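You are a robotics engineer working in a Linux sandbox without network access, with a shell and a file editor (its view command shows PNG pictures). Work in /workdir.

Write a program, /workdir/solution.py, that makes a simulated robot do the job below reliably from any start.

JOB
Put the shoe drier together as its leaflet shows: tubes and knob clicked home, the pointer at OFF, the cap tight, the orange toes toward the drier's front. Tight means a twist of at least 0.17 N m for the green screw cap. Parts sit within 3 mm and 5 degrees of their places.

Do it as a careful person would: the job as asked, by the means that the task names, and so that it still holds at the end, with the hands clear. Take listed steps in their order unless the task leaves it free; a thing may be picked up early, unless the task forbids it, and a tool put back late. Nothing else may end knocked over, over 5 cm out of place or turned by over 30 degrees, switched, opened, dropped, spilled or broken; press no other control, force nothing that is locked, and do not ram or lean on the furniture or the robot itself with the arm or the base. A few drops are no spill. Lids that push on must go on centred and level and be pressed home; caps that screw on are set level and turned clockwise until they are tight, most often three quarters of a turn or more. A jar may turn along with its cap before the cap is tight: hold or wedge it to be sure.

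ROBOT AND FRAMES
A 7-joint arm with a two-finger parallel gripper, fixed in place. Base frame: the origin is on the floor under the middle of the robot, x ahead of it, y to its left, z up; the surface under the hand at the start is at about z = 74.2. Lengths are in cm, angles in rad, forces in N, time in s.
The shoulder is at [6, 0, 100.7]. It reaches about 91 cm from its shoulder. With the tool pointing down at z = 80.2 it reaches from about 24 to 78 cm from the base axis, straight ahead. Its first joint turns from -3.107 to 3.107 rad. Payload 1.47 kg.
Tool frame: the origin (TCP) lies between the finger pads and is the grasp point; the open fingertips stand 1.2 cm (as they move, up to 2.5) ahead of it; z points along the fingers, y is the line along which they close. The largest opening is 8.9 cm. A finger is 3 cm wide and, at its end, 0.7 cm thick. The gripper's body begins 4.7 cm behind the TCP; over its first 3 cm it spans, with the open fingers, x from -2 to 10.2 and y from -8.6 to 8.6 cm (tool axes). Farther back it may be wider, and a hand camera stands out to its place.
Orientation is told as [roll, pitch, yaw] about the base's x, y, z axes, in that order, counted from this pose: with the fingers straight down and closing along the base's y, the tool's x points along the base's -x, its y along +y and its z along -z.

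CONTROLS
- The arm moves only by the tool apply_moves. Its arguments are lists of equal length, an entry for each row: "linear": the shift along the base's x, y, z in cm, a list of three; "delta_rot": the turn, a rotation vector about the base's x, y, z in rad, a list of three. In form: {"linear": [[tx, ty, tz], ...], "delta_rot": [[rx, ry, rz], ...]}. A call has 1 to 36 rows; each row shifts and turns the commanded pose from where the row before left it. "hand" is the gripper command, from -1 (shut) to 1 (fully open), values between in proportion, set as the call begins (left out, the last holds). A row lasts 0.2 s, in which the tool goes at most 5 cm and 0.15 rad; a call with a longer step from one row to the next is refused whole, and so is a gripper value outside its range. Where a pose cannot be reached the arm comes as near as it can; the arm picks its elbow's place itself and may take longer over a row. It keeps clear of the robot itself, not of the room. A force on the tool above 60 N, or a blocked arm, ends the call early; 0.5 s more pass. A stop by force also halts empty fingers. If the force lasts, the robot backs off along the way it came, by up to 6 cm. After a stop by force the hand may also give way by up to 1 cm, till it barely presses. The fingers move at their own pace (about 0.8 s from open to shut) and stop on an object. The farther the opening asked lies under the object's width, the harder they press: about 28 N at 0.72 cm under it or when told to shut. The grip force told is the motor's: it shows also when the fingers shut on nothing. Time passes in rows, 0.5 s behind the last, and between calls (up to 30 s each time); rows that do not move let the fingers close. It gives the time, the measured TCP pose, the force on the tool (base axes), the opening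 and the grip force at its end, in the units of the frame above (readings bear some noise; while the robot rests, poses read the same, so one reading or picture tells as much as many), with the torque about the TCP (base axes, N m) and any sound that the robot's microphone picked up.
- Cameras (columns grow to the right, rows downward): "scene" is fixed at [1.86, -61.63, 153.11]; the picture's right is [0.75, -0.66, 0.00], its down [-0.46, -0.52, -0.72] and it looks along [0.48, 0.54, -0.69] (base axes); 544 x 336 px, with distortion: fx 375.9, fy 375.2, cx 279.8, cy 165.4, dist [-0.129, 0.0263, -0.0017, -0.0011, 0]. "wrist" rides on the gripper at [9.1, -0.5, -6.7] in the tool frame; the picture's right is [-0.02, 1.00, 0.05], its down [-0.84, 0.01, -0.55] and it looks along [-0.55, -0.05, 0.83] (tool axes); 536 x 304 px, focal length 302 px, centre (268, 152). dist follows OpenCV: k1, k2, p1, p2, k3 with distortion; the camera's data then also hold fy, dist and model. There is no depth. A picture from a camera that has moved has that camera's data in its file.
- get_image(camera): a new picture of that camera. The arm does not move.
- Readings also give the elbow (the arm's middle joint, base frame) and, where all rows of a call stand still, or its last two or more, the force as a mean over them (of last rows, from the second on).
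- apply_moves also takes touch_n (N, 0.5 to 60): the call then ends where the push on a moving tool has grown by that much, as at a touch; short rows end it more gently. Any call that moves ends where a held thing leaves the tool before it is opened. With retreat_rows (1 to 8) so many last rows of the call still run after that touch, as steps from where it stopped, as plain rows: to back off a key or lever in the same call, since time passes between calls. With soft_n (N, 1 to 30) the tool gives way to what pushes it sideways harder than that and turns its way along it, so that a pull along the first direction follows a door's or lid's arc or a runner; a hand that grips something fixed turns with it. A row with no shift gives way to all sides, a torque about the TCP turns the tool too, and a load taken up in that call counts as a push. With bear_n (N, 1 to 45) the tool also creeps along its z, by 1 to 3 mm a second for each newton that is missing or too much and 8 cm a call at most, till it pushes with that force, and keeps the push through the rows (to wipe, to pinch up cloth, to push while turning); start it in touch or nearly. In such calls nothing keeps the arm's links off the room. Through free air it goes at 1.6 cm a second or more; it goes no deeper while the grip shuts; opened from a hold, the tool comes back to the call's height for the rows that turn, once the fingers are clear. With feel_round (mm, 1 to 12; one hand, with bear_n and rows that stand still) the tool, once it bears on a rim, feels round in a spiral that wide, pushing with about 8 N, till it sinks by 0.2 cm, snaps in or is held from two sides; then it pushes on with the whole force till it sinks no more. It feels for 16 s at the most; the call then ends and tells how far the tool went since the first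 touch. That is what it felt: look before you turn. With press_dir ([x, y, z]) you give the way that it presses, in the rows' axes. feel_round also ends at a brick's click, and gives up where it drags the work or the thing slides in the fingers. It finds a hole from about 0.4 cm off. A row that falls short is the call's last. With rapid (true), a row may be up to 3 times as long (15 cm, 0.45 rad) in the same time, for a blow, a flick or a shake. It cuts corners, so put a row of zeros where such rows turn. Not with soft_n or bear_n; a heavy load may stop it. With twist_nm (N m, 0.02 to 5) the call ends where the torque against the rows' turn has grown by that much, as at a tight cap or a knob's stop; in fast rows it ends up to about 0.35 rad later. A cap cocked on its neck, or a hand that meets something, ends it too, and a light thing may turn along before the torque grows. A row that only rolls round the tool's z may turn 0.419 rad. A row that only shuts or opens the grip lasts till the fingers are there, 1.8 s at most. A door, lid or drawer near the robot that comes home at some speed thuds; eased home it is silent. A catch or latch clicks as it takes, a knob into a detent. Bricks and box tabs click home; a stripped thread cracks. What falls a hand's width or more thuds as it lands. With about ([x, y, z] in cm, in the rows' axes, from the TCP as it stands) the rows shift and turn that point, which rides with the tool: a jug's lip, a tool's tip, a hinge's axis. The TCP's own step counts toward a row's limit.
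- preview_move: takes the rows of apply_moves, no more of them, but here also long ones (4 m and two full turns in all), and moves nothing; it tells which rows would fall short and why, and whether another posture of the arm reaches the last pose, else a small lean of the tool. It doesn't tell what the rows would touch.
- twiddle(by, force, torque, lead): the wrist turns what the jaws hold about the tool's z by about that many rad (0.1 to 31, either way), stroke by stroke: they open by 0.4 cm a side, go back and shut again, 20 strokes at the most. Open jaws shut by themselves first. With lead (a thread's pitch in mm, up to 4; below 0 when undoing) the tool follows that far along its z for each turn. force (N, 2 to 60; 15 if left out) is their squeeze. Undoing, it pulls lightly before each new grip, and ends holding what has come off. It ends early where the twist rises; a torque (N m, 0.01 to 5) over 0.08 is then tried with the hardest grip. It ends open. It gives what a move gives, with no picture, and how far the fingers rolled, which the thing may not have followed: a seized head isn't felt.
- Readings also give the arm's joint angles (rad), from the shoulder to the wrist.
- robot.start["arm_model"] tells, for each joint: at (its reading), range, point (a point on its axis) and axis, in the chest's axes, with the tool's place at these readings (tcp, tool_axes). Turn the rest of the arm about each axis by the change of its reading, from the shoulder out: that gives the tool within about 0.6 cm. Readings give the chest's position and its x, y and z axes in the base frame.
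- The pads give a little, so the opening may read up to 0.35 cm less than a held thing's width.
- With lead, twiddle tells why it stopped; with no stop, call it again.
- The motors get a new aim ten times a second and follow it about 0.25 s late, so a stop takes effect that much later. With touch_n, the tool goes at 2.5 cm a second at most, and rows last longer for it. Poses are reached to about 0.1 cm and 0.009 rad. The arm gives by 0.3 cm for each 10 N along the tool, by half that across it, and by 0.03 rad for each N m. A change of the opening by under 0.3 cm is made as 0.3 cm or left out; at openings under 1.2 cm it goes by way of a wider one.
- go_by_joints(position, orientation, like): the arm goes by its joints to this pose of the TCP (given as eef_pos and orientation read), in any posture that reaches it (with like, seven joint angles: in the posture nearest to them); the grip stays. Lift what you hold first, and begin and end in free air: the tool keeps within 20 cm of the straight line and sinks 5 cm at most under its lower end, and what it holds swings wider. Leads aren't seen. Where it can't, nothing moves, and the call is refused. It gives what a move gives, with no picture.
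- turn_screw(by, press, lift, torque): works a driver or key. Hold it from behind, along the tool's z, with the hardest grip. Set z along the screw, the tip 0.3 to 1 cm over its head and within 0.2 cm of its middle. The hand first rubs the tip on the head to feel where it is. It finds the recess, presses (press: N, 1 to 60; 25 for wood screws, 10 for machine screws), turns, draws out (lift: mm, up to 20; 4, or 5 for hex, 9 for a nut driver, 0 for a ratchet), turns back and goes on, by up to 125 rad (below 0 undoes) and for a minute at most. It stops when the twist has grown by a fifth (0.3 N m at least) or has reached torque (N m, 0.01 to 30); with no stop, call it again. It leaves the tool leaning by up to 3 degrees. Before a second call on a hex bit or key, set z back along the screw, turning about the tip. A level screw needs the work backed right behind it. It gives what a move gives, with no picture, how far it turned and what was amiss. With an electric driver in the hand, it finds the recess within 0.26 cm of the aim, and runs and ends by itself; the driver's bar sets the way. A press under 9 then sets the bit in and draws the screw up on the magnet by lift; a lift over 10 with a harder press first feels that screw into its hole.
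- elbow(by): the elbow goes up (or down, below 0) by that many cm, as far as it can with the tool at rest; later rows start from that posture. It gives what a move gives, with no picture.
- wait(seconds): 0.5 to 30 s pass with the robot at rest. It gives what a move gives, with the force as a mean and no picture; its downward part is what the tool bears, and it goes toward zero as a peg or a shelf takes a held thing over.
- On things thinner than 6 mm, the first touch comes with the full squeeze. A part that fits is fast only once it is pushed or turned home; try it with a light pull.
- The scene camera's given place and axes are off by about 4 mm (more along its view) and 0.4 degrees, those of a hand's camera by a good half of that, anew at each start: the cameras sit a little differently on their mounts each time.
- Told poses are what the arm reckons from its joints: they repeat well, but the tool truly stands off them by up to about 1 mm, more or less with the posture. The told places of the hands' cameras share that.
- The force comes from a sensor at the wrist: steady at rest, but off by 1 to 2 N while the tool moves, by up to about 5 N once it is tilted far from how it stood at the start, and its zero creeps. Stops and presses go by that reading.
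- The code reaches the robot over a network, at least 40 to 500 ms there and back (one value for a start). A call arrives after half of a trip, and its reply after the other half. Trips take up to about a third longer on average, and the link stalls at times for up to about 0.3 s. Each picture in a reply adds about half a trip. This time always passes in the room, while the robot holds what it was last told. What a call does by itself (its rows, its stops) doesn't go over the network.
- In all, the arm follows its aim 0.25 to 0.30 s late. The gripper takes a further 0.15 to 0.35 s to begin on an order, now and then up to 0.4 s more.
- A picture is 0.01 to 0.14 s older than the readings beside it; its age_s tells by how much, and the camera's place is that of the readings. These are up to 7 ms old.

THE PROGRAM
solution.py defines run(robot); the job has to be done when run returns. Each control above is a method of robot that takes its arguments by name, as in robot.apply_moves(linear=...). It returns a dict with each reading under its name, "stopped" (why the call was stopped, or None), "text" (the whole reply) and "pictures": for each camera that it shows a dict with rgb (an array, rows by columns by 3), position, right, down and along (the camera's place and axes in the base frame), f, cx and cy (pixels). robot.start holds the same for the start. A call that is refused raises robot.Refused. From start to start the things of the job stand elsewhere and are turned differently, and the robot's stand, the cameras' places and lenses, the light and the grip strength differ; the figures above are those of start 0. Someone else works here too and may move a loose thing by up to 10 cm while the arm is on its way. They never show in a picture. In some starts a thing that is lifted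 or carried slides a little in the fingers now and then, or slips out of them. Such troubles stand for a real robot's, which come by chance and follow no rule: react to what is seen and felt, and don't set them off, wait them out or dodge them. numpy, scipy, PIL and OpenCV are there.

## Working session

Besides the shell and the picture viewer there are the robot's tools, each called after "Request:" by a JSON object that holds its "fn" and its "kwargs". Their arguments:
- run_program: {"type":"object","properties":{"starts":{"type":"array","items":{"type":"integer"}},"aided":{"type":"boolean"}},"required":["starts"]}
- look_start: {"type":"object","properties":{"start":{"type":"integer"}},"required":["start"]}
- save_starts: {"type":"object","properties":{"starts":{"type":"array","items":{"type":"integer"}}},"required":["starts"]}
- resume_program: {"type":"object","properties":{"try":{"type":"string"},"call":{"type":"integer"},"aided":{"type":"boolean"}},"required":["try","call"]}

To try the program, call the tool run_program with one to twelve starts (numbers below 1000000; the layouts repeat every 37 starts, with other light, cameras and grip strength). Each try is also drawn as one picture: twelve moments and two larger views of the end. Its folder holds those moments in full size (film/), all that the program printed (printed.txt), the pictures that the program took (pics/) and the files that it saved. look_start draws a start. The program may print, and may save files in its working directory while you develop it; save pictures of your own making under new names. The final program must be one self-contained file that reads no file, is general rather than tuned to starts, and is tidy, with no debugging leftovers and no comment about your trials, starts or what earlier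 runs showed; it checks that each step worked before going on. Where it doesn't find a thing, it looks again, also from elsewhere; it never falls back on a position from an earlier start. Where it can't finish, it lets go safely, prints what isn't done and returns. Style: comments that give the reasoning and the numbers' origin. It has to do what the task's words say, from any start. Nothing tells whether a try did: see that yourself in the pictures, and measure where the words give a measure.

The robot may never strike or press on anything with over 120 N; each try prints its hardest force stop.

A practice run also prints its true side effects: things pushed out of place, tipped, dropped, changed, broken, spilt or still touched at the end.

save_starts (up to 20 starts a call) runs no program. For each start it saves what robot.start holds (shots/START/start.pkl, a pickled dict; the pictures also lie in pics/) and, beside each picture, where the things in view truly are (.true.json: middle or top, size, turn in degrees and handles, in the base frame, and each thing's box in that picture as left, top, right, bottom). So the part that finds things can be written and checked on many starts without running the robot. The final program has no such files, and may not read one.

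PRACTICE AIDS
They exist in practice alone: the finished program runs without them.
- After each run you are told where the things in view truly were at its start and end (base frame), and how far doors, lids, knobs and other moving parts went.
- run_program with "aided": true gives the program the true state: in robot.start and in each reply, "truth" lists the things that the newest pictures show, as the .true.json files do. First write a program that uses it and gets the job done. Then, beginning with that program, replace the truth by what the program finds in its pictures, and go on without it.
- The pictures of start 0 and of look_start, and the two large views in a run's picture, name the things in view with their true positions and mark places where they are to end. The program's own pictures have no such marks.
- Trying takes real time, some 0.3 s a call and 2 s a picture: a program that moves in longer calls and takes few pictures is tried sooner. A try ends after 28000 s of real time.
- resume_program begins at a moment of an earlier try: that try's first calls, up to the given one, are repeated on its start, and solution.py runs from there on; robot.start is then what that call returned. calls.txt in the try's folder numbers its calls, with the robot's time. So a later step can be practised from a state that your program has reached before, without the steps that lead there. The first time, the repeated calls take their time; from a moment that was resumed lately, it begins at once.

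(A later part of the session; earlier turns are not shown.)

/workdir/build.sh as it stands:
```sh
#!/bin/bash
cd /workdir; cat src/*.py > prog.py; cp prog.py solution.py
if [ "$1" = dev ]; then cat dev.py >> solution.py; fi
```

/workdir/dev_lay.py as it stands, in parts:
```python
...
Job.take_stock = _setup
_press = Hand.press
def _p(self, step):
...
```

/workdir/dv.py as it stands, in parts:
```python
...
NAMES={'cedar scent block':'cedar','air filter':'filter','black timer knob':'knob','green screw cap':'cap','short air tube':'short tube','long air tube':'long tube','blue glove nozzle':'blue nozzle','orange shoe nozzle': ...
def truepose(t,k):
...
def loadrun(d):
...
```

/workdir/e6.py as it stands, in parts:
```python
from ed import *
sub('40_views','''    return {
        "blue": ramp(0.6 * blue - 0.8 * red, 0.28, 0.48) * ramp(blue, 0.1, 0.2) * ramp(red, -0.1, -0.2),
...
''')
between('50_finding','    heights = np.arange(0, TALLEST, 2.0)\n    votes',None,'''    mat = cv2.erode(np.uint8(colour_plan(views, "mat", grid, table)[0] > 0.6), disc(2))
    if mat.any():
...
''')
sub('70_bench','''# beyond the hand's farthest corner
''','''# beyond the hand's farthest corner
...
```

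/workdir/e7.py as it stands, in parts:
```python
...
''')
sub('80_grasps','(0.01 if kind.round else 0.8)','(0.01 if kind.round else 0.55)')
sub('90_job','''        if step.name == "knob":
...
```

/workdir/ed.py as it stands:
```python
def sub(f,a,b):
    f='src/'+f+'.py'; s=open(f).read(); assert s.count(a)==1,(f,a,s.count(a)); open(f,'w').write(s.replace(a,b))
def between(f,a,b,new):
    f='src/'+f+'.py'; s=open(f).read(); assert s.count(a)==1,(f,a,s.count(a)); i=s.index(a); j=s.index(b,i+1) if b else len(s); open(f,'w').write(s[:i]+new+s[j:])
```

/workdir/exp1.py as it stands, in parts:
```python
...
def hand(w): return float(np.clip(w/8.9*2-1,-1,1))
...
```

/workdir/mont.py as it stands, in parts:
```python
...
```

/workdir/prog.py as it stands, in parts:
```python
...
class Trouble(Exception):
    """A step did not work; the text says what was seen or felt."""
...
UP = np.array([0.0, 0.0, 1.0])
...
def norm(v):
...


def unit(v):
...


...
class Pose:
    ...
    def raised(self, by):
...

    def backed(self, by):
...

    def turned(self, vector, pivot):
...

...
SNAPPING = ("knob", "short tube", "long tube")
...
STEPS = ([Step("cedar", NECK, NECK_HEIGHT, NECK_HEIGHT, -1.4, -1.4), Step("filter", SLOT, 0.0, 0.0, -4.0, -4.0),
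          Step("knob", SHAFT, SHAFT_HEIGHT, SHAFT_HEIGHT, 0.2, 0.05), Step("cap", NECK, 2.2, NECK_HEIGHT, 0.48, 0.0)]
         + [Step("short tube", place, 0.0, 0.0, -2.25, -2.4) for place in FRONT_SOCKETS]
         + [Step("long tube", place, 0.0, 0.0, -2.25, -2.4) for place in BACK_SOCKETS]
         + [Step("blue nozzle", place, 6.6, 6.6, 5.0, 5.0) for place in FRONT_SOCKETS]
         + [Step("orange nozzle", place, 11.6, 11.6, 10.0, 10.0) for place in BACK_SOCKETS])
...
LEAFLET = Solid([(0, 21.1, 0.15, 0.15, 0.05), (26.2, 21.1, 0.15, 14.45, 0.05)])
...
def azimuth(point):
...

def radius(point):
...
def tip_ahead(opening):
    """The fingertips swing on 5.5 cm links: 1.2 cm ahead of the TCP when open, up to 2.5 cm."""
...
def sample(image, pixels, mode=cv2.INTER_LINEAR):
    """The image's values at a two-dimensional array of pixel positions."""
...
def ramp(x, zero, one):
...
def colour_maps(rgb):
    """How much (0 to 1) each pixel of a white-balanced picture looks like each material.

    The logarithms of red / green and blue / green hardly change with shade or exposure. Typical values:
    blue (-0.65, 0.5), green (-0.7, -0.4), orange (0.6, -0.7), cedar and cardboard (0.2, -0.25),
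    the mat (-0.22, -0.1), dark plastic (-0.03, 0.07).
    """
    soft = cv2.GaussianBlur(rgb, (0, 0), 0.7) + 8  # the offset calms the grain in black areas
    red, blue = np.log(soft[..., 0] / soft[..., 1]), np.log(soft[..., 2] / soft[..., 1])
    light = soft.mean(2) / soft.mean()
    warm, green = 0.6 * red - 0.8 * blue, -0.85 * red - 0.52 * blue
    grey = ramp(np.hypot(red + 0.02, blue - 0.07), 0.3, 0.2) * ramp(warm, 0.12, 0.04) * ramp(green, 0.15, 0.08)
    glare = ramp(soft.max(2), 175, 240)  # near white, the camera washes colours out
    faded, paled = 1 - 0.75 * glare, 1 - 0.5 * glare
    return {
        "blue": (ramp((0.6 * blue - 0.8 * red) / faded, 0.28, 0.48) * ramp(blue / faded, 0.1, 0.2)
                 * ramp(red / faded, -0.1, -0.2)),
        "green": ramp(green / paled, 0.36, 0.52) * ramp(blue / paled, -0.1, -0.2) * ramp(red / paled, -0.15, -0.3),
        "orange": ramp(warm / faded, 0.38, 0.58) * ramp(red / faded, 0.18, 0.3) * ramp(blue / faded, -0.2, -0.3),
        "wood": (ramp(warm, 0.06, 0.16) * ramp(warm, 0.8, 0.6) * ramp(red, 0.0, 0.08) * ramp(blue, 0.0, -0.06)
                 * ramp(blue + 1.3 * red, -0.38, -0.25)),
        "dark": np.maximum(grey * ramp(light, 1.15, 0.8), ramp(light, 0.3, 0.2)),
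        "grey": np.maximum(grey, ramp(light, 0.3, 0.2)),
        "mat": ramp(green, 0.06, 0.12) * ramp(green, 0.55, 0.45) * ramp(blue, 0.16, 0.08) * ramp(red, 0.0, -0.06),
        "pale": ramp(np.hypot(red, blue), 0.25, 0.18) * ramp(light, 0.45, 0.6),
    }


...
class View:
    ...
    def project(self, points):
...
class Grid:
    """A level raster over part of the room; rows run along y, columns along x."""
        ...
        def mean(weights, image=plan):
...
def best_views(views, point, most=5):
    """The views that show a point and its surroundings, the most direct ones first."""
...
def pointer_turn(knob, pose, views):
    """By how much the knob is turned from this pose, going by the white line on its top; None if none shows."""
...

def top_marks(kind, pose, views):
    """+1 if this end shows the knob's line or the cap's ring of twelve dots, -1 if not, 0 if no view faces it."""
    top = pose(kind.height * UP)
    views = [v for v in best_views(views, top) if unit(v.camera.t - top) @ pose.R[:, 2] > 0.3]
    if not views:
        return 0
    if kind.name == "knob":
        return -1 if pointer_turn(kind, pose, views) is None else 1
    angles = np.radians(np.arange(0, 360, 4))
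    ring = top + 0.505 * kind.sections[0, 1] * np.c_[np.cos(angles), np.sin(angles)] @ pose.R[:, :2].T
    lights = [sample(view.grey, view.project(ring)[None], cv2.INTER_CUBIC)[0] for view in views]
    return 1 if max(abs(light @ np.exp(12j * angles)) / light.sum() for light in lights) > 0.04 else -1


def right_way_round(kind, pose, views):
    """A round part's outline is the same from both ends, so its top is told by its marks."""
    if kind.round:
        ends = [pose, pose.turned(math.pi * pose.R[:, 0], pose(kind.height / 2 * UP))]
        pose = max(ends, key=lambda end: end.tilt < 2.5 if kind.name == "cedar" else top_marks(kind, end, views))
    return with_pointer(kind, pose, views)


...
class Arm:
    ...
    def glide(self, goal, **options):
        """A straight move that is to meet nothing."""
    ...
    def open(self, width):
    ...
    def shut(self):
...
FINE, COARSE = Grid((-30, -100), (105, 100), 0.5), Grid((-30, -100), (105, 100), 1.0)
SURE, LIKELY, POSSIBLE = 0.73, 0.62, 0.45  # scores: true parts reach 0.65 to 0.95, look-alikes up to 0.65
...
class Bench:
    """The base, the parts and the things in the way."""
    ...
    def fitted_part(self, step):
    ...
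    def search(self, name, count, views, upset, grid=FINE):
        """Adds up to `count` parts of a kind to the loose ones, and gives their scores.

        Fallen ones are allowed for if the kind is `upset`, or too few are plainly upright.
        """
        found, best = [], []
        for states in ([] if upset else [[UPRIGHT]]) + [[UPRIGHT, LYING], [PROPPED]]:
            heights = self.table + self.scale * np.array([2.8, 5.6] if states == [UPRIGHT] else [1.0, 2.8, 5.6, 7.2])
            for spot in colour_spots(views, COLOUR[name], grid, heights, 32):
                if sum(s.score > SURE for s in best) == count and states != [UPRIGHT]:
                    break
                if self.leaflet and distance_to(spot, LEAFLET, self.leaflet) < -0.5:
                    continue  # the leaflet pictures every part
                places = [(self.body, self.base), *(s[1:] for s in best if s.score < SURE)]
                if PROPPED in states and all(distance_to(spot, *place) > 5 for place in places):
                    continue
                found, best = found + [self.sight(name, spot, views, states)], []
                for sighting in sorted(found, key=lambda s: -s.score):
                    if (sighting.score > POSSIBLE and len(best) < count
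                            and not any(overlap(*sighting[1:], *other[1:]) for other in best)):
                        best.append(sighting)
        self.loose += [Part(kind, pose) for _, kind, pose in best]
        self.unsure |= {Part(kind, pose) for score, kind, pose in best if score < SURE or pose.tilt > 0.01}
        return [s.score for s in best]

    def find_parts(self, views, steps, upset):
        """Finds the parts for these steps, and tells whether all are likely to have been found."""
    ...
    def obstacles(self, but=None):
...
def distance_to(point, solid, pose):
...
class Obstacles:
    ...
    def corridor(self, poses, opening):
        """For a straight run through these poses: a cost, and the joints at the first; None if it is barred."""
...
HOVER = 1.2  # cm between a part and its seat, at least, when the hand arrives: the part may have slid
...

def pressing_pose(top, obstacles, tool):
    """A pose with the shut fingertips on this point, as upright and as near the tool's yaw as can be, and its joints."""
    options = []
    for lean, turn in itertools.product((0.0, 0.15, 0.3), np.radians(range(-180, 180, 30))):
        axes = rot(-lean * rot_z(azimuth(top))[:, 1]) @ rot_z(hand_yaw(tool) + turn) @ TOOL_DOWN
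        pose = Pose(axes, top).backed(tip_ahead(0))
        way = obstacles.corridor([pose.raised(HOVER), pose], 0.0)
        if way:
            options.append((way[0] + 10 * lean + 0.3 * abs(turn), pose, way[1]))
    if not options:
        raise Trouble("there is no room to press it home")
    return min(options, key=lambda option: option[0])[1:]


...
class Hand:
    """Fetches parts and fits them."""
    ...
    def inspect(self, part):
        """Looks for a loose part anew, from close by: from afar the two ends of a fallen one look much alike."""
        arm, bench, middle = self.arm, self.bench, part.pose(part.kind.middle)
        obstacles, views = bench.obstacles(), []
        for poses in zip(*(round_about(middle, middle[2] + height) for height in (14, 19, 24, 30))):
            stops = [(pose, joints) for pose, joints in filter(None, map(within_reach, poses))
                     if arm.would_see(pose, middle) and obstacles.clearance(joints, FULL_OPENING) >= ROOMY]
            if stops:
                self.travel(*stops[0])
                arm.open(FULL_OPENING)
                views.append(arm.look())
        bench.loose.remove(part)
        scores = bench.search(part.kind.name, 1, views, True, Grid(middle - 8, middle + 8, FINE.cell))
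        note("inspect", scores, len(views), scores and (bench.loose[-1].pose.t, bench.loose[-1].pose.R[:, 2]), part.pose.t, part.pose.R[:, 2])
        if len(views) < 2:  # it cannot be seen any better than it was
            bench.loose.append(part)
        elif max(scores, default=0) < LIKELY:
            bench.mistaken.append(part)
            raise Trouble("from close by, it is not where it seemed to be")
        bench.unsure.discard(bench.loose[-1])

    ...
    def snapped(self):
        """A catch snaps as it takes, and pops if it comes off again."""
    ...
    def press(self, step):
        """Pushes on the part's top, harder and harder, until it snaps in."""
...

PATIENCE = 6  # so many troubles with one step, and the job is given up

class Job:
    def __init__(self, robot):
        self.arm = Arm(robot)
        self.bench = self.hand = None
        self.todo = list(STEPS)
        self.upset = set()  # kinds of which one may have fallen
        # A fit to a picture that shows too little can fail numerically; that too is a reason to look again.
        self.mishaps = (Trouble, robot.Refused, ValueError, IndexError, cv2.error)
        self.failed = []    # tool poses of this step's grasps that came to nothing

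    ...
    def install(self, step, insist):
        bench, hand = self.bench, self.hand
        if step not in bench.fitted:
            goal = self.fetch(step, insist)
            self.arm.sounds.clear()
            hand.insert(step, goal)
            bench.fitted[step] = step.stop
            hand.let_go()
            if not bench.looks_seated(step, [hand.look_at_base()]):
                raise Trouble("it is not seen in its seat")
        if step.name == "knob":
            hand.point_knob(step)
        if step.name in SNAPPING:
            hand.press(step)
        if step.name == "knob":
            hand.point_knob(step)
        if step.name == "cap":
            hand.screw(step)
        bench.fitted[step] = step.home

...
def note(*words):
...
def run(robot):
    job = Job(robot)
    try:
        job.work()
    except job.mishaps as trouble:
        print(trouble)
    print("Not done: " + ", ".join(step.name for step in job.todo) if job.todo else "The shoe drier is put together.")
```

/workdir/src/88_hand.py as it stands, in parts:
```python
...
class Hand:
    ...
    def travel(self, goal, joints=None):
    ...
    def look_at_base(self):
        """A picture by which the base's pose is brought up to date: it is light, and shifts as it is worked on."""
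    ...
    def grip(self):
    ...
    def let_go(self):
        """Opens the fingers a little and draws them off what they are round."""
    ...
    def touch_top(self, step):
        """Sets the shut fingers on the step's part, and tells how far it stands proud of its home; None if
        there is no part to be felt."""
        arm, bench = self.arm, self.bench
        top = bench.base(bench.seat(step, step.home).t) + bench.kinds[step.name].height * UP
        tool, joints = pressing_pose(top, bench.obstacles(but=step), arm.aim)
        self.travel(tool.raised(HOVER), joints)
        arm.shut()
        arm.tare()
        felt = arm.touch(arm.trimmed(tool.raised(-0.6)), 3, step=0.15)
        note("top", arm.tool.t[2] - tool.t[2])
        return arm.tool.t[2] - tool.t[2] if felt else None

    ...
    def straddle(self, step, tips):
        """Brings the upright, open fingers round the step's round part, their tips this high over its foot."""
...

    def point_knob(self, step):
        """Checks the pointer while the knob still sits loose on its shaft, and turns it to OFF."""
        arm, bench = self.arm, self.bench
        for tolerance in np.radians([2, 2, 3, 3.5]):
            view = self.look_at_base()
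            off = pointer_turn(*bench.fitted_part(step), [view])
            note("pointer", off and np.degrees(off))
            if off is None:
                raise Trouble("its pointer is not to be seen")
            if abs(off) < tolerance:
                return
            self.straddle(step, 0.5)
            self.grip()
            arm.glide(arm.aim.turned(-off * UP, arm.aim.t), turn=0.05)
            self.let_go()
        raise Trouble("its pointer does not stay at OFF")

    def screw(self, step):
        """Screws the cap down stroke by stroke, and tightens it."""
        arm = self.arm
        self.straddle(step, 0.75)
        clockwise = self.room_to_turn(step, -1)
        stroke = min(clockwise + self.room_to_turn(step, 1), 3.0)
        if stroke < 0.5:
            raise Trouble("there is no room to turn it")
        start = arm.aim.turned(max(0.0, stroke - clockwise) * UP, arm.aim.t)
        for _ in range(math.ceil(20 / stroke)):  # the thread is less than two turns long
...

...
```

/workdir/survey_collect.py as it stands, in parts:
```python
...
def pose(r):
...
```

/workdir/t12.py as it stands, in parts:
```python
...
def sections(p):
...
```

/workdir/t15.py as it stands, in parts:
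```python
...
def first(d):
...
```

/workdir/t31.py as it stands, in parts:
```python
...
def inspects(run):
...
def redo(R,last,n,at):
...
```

```bash
cd /workdir && cat > e8.py <<'EOF'
from ed import *
sub('80_grasps','''def pressing_pose(top, obstacles, tool):
    """A pose with the shut fingertips on this point, as upright and as near the tool's yaw as can be, and its joints."""''','''def pressing_pose(top, opening, obstacles, tool):
    """A pose with the fingertips on this point, as upright and as near the tool's yaw as can be, and its joints."""''')
sub('80_grasps','''.backed(tip_ahead(0))
        way = obstacles.corridor([pose.raised(HOVER), pose], 0.0)''','''.backed(tip_ahead(opening))
        way = obstacles.corridor([pose.raised(HOVER), pose], opening)''')
sub('88_hand','''        """Sets the shut fingers on the step's part, and tells how far it stands proud of its home; None if
        there is no part to be felt."""''','''        """Sets the fingertips on the step's part, and tells how far it stands proud of its home; None if
        there is no part to be felt."""''')
sub('88_hand','''        tool, joints = pressing_pose(top, bench.obstacles(but=step), arm.aim)
        self.travel(tool.raised(HOVER), joints)
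        arm.shut()''','''        # Under shut fingers the loose knob would spin; two contacts well apart keep its pointer in place.
        opening = 1.7 * bench.scale if step.name == "knob" else 0.0
        tool, joints = pressing_pose(top, opening, bench.obstacles(but=step), arm.aim)
        self.travel(tool.raised(HOVER), joints)
        arm.open(opening)''')
between('88_hand','    def point_knob(self, step):','    def screw(self','''    def pointer_error(self, step):
        """By how much the knob's pointer is turned from OFF, as seen from just over the knob."""
        arm, bench, knob = self.arm, self.bench, self.bench.fitted_part(step)
        if arm.opening < 3:  # nearly shut fingers hide the knob
            arm.open(4)
        error = pointer_turn(*knob, [self.look_at_base()])
        note("pointer", error and np.degrees(error))
        if error is None:
            raise Trouble("its pointer is not to be seen")
        return error

    def point_knob(self, step):
        """Turns the knob to OFF. That has to be done while it sits loose: once clicked home, it no longer turns."""
        arm = self.arm
        for tolerance in np.radians([1.5, 2, 2.5, 3.5]):
            error = self.pointer_error(step)
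            if abs(error) < tolerance:
                return
            self.straddle(step, 0.5)
            self.grip()
            arm.glide(arm.aim.turned(-error * UP, arm.aim.t), turn=0.05)
            self.let_go()
        raise Trouble("its pointer does not stay at OFF")

''')
EOF
python3 e8.py; sed -n '/def straddle/,/def room_to/p' src/88_hand.py | head -3; grep -n "fitted_part(step)" src/88_hand.py
```

```text
    def straddle(self, step, tips):
        """Brings the upright, open fingers round the step's round part, their tips this high over its foot."""
        arm, (kind, pose) = self.arm, self.bench.fitted_part(step)
265:        arm, (kind, pose) = self.arm, self.bench.fitted_part(step)
287:        arm, bench, knob = self.arm, self.bench, self.bench.fitted_part(step)
```

```bash
cd /workdir && cat > e9.py <<'EOF'
from ed import *
sub('88_hand','''        arm, bench, knob = self.arm, self.bench, self.bench.fitted_part(step)
        if arm.opening < 3:  # nearly shut fingers hide the knob
            arm.open(4)
        error = pointer_turn(*knob, [self.look_at_base()])
''','''        if self.arm.opening < 3:  # nearly shut fingers hide the knob
            self.arm.open(4)
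        view = self.look_at_base()
        error = pointer_turn(*self.bench.fitted_part(step), [view])
''')
sub('90_job','''        if step.name == "knob":
            hand.point_knob(step)
        if step.name in SNAPPING:
            hand.press(step)
        if step.name == "knob":
            hand.point_knob(step)
''','''        if step.name == "knob" and not hand.snapped():
            hand.point_knob(step)
        if step.name in SNAPPING:
            hand.press(step)
        if step.name == "knob" and abs(hand.pointer_error(step)) > np.radians(5):
            self.flaws.append("the pointer at OFF")  # the light base would come up with the knob: it has to stay
''')
sub('90_job','''        self.todo = list(STEPS)
''','''        self.todo, self.flaws = list(STEPS), []
''')
sub('90_job','''    print("Not done: " + ", ".join(step.name for step in job.todo) if job.todo else "The shoe drier is put together.")''',
'''    left = job.flaws + [step.name for step in job.todo]
    print("Not done: " + ", ".join(left) if left else "The shoe drier is put together.")''')
s=open('dev_lay.py').read(); open('dev_lay.py','w').write(s[:s.index('_press = Hand.press')])
EOF
python3 e9.py; grep -n "pointer_error\|1.7 \* bench" src/*.py; ./build.sh dev; python3 -c "import solution"; cat dv.py | head -60; ls runs | tail -8; grep -n 'look\[' runs/013_start20/trace.txt | head -0; grep -n -B4 -m1 '^# pointer' runs/013_start20/trace.txt | cut -c1-100
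```

```text
src/88_hand.py:233:        opening = 1.7 * bench.scale if step.name == "knob" else 0.0
src/88_hand.py:285:    def pointer_error(self, step):
src/88_hand.py:300:            error = self.pointer_error(step)
src/90_job.py:133:        if step.name == "knob" and abs(hand.pointer_error(step)) > np.radians(5):
from prog import *
import pickle,glob,time,json,sys
from mont import mont
np.set_printoptions(precision=3,suppress=True,linewidth=200)
def overlay(v,pts,size=440,pad=15,txt='',cols=((0,255,255),(255,0,255),(0,255,0))):
    if not isinstance(pts,list): pts=[pts]
    U=[v.project(p) for p in pts]; u=np.concatenate(U).clip(0,[535,303]); lo=np.maximum(u.min(0).astype(int)-pad,0); hi=u.max(0).astype(int)+pad
    im=v.raw[lo[1]:hi[1],lo[0]:hi[0],::-1]; z=size/max(im.shape)
    im=cv2.resize(im,None,fx=z,fy=z,interpolation=cv2.INTER_CUBIC)
    for u,c in zip(U,cols):
        for q in (u-lo+.5)*z-.5: cv2.circle(im,(int(q[0]*16),int(q[1]*16)),12,c,-1,cv2.LINE_AA,4)
    cv2.putText(im,txt,(3,14),0,.5,(0,0,255),1)
    return im
def load(f):
    L=pickle.load(open(f,'rb')); lens=Lens(); e,R,t,k=pickle.load(open(f[:-7]+'cal.pkl','rb')); lens.error=e
    V=[View(p,lens,tool_pose(r),r['gripper_width']) for _,p,r,_ in L]
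    balance(V,Pose(R,t),k)
    T={}
    for l in L:
        for x in l[3]: T[x['name'],tuple(x['centre'])]=x
    return V,lens,Pose(R,t),k,list(T.values())
NAMES={'cedar scent block':'cedar','air filter':'filter','black timer knob':'knob','green screw cap':'cap','short air tube':'short tube','long air tube':'long tube','blue glove nozzle':'blue nozzle','orange shoe nozzle':'orange nozzle'}
def truepose(t,k):
    R=rot_z(np.radians(t['yaw'])); c=np.r_[t['centre'][:2],t['foot_top_z'][0]]
    if 'orange' in t['name']: c+=R@[0,1.25*k,0]
    return Pose(R,c)
class Rec: pass
def loadrun(d):
    L=pickle.load(open(f'runs/{d}/log.pkl','rb')); lens=Lens(); e=[l['lens'] for l in L if l['lens']][-1]; lens.error,lens.gain=e; out=[]
    k=[l['base'][2] for l in L if l['base']][-1]; K={n:Kind(n,k) for n in SECTIONS}
    for i,l in enumerate(L):
        r=Rec(); p=dict(l['pic']); p['rgb']=cv2.imdecode(p['rgb'],1); r.i=i; r.n=l['n']; r.k=k; r.K=K; r.reading=l['reading']; r.truth=l['truth']
        r.v=View(p,Lens()) if p['rgb'].shape[0]==336 else View(p,lens,camera_pose(p)@camera_pose(L[0]['pic']).inverse()@tool_pose(L[0]['reading']),l['reading']['gripper_width'])
        r.held=l['held'] and Part(K[l['held'][0]],Pose(*l['held'][1:])); r.base=l['base'] and Pose(*l['base'][:2]); r.parts=[Part(K[n],Pose(R,t)) for n,R,t in l['parts'] or []]
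        out.append(r)
    return out
def rebuild(d,sel,upset=(),R=None):
    R=R or loadrun(d); rs=R[sel]; r=rs[-1]; r=r if r.base else [x for x in R if x.base][0]; b=Bench(r.base,r.k)
    for s in STEPS:
        if any(k.name==s.name and norm(r.base.local(p.t)[:2]-np.array(s.place)*r.k)<0.5 for k,p in r.parts): b.fitted[s]=s.home
    V=[x.v for x in rs if x.v.tool is not None]
    b.find_parts(V,[s for s in STEPS if s not in b.fitted],set(upset)); b.map_clutter(V)
    a=Arm.__new__(Arm); a.eye=R[0].v; a.mount=a.eye.tool.inverse()@a.eye.told; a.joints=np.array(rs[-1].reading['joint angles'])
    return b,a,V
def planview(b,z=5,lo=(-10,-60),hi=(100,90)):
    im=np.zeros((int((hi[1]-lo[1])*z),int((hi[0]-lo[0])*z),3),np.uint8); o=b.obstacles()
    for p,be in sorted(zip(o.points.tolist(),o.berth),key=lambda t:t[0][2]):
        h=int(60+(p[2]-b.table)*6.5); cv2.circle(im,(int((p[0]-lo[0])*z),int((p[1]-lo[1])*z)),3 if be else 1,(0,h//2,h) if be else (h,h,0),-1)
    return im
012_start4
012_start6
012_start7
013_start17
013_start18
013_start20
013_start22
013_start23
362-# base 0.890 218 [-0.057  0.01 ] -0.005
363-# in seat 0.975 [ 0.05   0.02  -0.136]
364-  300 look[87]
365-# base 0.891 220 [-0.008 -0.001] 0.000
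366:# pointer -0.062
```

```bash
cd /workdir && cat > t33.py <<'EOF'
from dv import *
from t31 import inspects, redo
def stats(kind,pose,views):
    top = pose(kind.height * UP)
    views = [v for v in best_views(views, top) if unit(v.camera.t - top) @ pose.R[:, 2] > 0.3]
    angles = np.radians(np.arange(0, 360, 10))
    circle = kind.sections[0, 1] * np.c_[np.cos(angles), np.sin(angles)] @ pose.R[:, :2].T
    out=[]
    for view in views:
        L=sample(view.grey, view.project(top + np.array([0.25,0.7,0.88])[:,None,None] * circle))
        m=np.median(L,1); out.append('%.2f/%.2f/%.2f'%(m[0]/m[2],m[1]/m[2],np.mean(np.abs(L[:2]/m[2]-1))))
    return out
for run in ['012_start4','012_start6','012_start7','012_start11','012_start12','012_start14','012_start15','012_start16','013_start17','013_start18','013_start20','013_start22','013_start23']:
    R=loadrun(run); r=[x for x in R if x.parts][0]
    kind,pose=[p for p in r.parts if p.kind.name=='cap'][0]
    print(run,pose.tilt,stats(kind,pose,[x.v for x in R[2:21]]))
R=loadrun('013_start18')
for i in inspects('013_start18'):
    part=min(R[i[0]].parts,key=lambda p:norm(p.pose.t-i[2]))
    if part.kind.name=='cap':
        b,V,s,(kind,pose)=redo(R,*i)
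        for e in [pose, pose.turned(math.pi * pose.R[:, 0], pose(kind.height / 2 * UP))]: print(i[0],e.R[:,2],stats(kind,e,V))
EOF
python3 t33.py
```

```text
012_start4 0.0 ['1.01/1.00/0.02', '0.98/0.98/0.02', '0.98/0.98/0.02', '1.01/1.00/0.02', '0.94/0.93/0.07']
012_start6 0.0 ['0.98/0.97/0.02', '0.98/1.00/0.02', '0.99/0.99/0.01', '1.00/1.00/0.01', '1.00/1.00/0.02']
012_start7 0.0 ['1.01/1.00/0.01', '1.01/1.00/0.01', '0.98/0.98/0.02', '1.00/0.98/0.02', '0.92/0.92/0.08']
012_start11 0.0 ['0.97/0.98/0.02', '0.99/1.00/0.01', '0.98/0.98/0.02', '1.00/1.00/0.01', '0.99/0.99/0.01']
012_start12 0.0 ['0.96/0.98/0.03', '0.98/0.99/0.02', '0.98/0.99/0.04', '0.99/1.00/0.02', '1.01/1.01/0.01']
012_start14 0.0 ['0.98/0.99/0.02', '0.97/0.98/0.02', '0.97/0.99/0.02', '0.99/1.00/0.02', '1.03/1.03/0.04']
012_start15 0.0 ['1.00/0.99/0.02', '0.97/0.98/0.03', '1.00/1.01/0.02', '1.00/1.01/0.02', '1.01/1.01/0.02']
012_start16 0.0 ['0.98/0.99/0.02', '0.98/1.00/0.01', '0.99/0.99/0.01', '0.99/1.00/0.01', '0.97/0.98/0.02']
013_start17 0.0 ['0.98/0.99/0.03', '0.99/1.01/0.03', '1.00/0.99/0.02', '0.97/0.97/0.03', '0.97/1.01/0.03']
013_start18 0.0 ['0.97/0.98/0.03', '0.96/0.96/0.04', '0.99/1.00/0.02', '0.97/0.99/0.02', '0.98/0.97/0.03']
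013_start20 3.141592653589793 []
013_start22 0.0 ['0.99/1.00/0.02', '0.98/0.99/0.02', '1.00/1.01/0.02', '1.01/1.01/0.02', '1.01/1.02/0.03']
013_start23 0.0 ['1.00/0.98/0.01', '1.00/0.99/0.01', '0.99/0.99/0.01', '0.94/0.93/0.07', '1.00/1.00/0.01']
25 [-0.725  0.689  0.009] ['0.99/0.93/0.13', '0.99/1.03/0.10']
25 [ 0.725 -0.689 -0.009] ['0.54/0.50/0.53']
97 [-0. -0.  1.] ['0.04/0.12/0.88', '0.19/0.24/0.70', '0.02/0.04/0.96', '0.13/0.10/0.86']
97 [ 0.  0. -1.] []
179 [-0. -0.  1.] ['0.05/0.15/0.86', '0.18/0.17/0.71', '0.02/0.04/0.97', '0.09/0.11/0.87']
179 [ 0.  0. -1.] []
```

```bash
cd /workdir && cat > e10.py <<'EOF'
from ed import *
between('50_finding','def top_marks(','def right_way_round','''def looks_like_top(kind, pose, views):
    """Above 0 if this end looks like the knob's or cap's top, below 0 if not, and 0 if no view faces it."""
    top = pose(kind.height * UP)
    views = [v for v in best_views(views, top) if unit(v.camera.t - top) @ pose.R[:, 2] > 0.3]
    if not views:
        return 0.0
    if kind.name == "knob":
        return -1.0 if pointer_turn(kind, pose, views) is None else 1.0
    # The cap's top is as light as its rim, to within 15 %; its hollow is darker by half or more.
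    angles = np.radians(np.arange(0, 360, 10))
    circle = kind.sections[0, 1] * np.c_[np.cos(angles), np.sin(angles)] @ pose.R[:, :2].T
    rings = top + np.array([0.25, 0.7, 0.88])[:, None, None] * circle
    lights = [sample(view.grey, view.project(rings)) + 1 for view in views]
    return 0.22 - np.median([np.abs(light[:2] / np.median(light[2]) - 1).mean() for light in lights])


''')
sub('50_finding','''        pose = max(ends, key=lambda end: end.tilt < 2.5 if kind.name == "cedar" else top_marks(kind, end, views))''',
'''        pose = max(ends, key=lambda end: end.tilt < 2.5 if kind.name == "cedar" else looks_like_top(kind, end, views))''')
sub('40_views','''        "dark": np.maximum(grey * ramp(light, 1.15, 0.8), ramp(light, 0.3, 0.2)),''',
'''        "dark": np.maximum(grey * ramp(light - sheen, 1.15, 0.8), ramp(light, 0.3, 0.2)),''')
sub('40_views','''    faded, paled = 1 - 0.75 * glare, 1 - 0.5 * glare
''','''    faded, paled = 1 - 0.75 * glare, 1 - 0.5 * glare
    sheen = 0.6 * ramp(blue, 0.03, 0.08)  # a lit face of dark plastic keeps its bluish tint, which white things lack
''')
EOF
python3 e10.py; ./build.sh dev; python3 t31.py 013_start22 0 013_start22 1 013_start22 2 013_start18 2; cat t15.py
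```

```text
013_start22 knob [np.float64(0.8717414141196874)] [ 65.31  -12.108  76.516] [-0.217 -0.976  0.002] [np.float64(0.79), np.float64(0.8), np.float64(0.84), np.float64(0.83)]
013_start22 long tube [np.float64(0.7303663482866096)] [44.859 10.793 75.947] [-0.599 -0.8    0.028] [np.float64(0.79), np.float64(0.68), np.float64(0.73), np.float64(0.59)]
013_start22 long tube [] [ 82.241 -56.766  74.909] [-0.049 -0.991  0.127] [np.float64(0.06), np.float64(0.05)]
013_start18 cap [np.float64(0.8848034060075403)] [34.618 24.3   76.012] [ 0.  0. -1.] [np.float64(0.83), np.float64(0.87), np.float64(0.8), np.float64(0.87)]
from dv import *
import prog
from multiprocessing import Pool
def first(d):
    if d.startswith('runs/007'): return load(d+'/log.pkl')
    R=loadrun(d[5:]); r=[x for x in R if x.base][0]; T={}
    for x in R[:21]:
        for t in x.truth or []: T[t['name'],tuple(t['centre'])]=t
    return [x.v for x in R[2:21]],None,r.base,r.k,list(T.values())
def one(f):
    V,lens,B,k,T=first(f); b=Bench(B,k); S=[]
    old=b.sight
    def ap(*a):
        S.append(old(*a)); return S[-1]
    b.sight=ap; t0=time.process_time()
    b.find_parts(V,STEPS,set()); del b.sight; t1=time.process_time()-t0; b.map_clutter(V)
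    good={};fp=[]
    for s in S:
        if not s.score: continue
        tt=[i for i,t in enumerate(T) if NAMES.get(t['name'])==s.kind.name and norm(truepose(t,k).t-s.pose.t)<.6 and s.pose.tilt<.3]
        if tt: good[tt[0]]=max(good.get(tt[0],(0,))[0],s.score),s.kind.name
        elif s.score>.55: fp.append((round(s.score,2),s.kind.name[:3]))
    ok=sum(any(NAMES.get(t['name'])==p.kind.name and norm(truepose(t,k).t-p.pose.t)<.6 for t in T) for p in b.loose)
    a=Arm.__new__(Arm); a.eye=V[0]; a.eye.colours={}; a.mount=a.eye.tool.inverse()@a.eye.told; a.joints=np.zeros(7)
    pickle.dump((b,a,T),open('v/b_'+f[5:]+'.pkl','wb'))
    return f'{f[5:]} {len(b.loose)}/{ok} {t1:.0f}s '+' '.join('%s %.2f'%(n[:3],s) for s,n in sorted(good.values())[:2])+' FP '+' '.join('%s %.2f'%(n,s) for s,n in sorted(fp)[::-1][:2])
if __name__=='__main__':
    F={f.split('start')[1]:f for f in sorted(sum((glob.glob('runs/'+a+'*') for a in sys.argv[1:]),[]))}
    with Pool(2) as p: print('\n'.join(p.map(one,F.values(),1)))
```

```bash
cd /workdir && cat > e11.py <<'EOF'
from ed import *
sub('70_bench','''                if self.leaflet and distance_to(spot, LEAFLET, self.leaflet) < -0.5:''','''                if radius(spot) > 85 or abs(azimuth(spot)) > 2:
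                    continue  # out of the hand's reach
                if self.leaflet and distance_to(spot, LEAFLET, self.leaflet) < -0.5:''')
sub('88_hand','''        bench.loose.remove(part)
        scores = bench.search(part.kind.name, 1, views, True, Grid(middle - 8, middle + 8, FINE.cell))
''','''        bench.unsure.discard(part)
        if len(views) < 2:  # it cannot be seen any better than it was
            return
        bench.loose.remove(part)
        scores = bench.search(part.kind.name, 1, views, True, Grid(middle - 8, middle + 8, FINE.cell))
''')
sub('88_hand','''        if len(views) < 2:  # it cannot be seen any better than it was
            bench.loose.append(part)
        elif max(scores, default=0) < LIKELY:
''','''        if max(scores, default=0) < (POSSIBLE + LIKELY) / 2:
''')
sub('90_job','PATIENCE = 6','PATIENCE = 8')
EOF
python3 e11.py; ./build.sh dev; timeout 570 python3 t15.py 007 011 012
```

```text
011_start0 12/12 22s fil 0.82 kno 0.85 FP kno 0.62 kno 0.61
007_start13 12/12 18s fil 0.81 kno 0.87 FP kno 0.64 kno 0.60
007_start19 12/12 19s kno 0.77 sho 0.80 FP kno 0.59 kno 0.59
007_start2 12/12 20s sho 0.79 kno 0.80 FP 
007_start21 12/12 19s cap 0.80 fil 0.84 FP kno 0.58 kno 0.57
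007_start24 11/11 22s fil 0.79 sho 0.85 FP kno 0.59 lon 0.58
011_start3 12/12 19s fil 0.80 sho 0.84 FP kno 0.58 kno 0.57
007_start34 12/12 22s fil 0.80 sho 0.80 FP kno 0.64 kno 0.61
012_start4 12/12 38s ced 0.69 lon 0.75 FP lon 0.55
011_start5 12/12 20s lon 0.84 fil 0.85 FP kno 0.64 kno 0.63
012_start6 12/12 22s cap 0.80 fil 0.83 FP kno 0.61 kno 0.61
011_start8 12/12 21s fil 0.79 ced 0.83 FP lon 0.67 kno 0.61
011_start1 12/12 20s kno 0.79 fil 0.84 FP kno 0.63 kno 0.56
011_start10 12/12 24s fil 0.85 lon 0.86 FP kno 0.62 kno 0.61
012_start7 12/12 17s kno 0.80 fil 0.81 FP kno 0.55
011_start9 12/12 20s fil 0.82 kno 0.84 FP kno 0.55
012_start11 12/12 21s fil 0.85 kno 0.87 FP kno 0.61 kno 0.59
012_start12 12/12 20s lon 0.82 cap 0.84 FP kno 0.63 kno 0.62
012_start14 12/12 26s cap 0.86 fil 0.86 FP kno 0.61 kno 0.60
012_start15 12/12 21s fil 0.83 kno 0.85 FP kno 0.62 kno 0.62
012_start16 12/12 79s fil 0.72 sho 0.77 FP 
```

```bash
cd /workdir && cat > t34.py <<'EOF'
from t15 import *
V,lens,B,k,T=first('runs/007_start24'); b=Bench(B,k)
b.find_parts(V,STEPS,set())
for t in T:
    if t['name'] in NAMES and not any(NAMES.get(t['name'])==p.kind.name and norm(truepose(t,k).t-p.pose.t)<.6 for p in b.loose): print(t, radius(t['centre']), azimuth(t['centre']), len(best_views(V,np.array(t['centre']))), azimuth(B.t))
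EOF
python3 t34.py
```

```text
{'name': 'blue glove nozzle', 'centre': [77.6, 47.6, 78.6], 'size': [4.4, 3.0, 8.4], 'yaw': -66.0, 'tilt': 0, 'foot_top_z': [74.4, 82.7]} 85.97860198909959 0.5867122816830217 3 0.903343630958657
```

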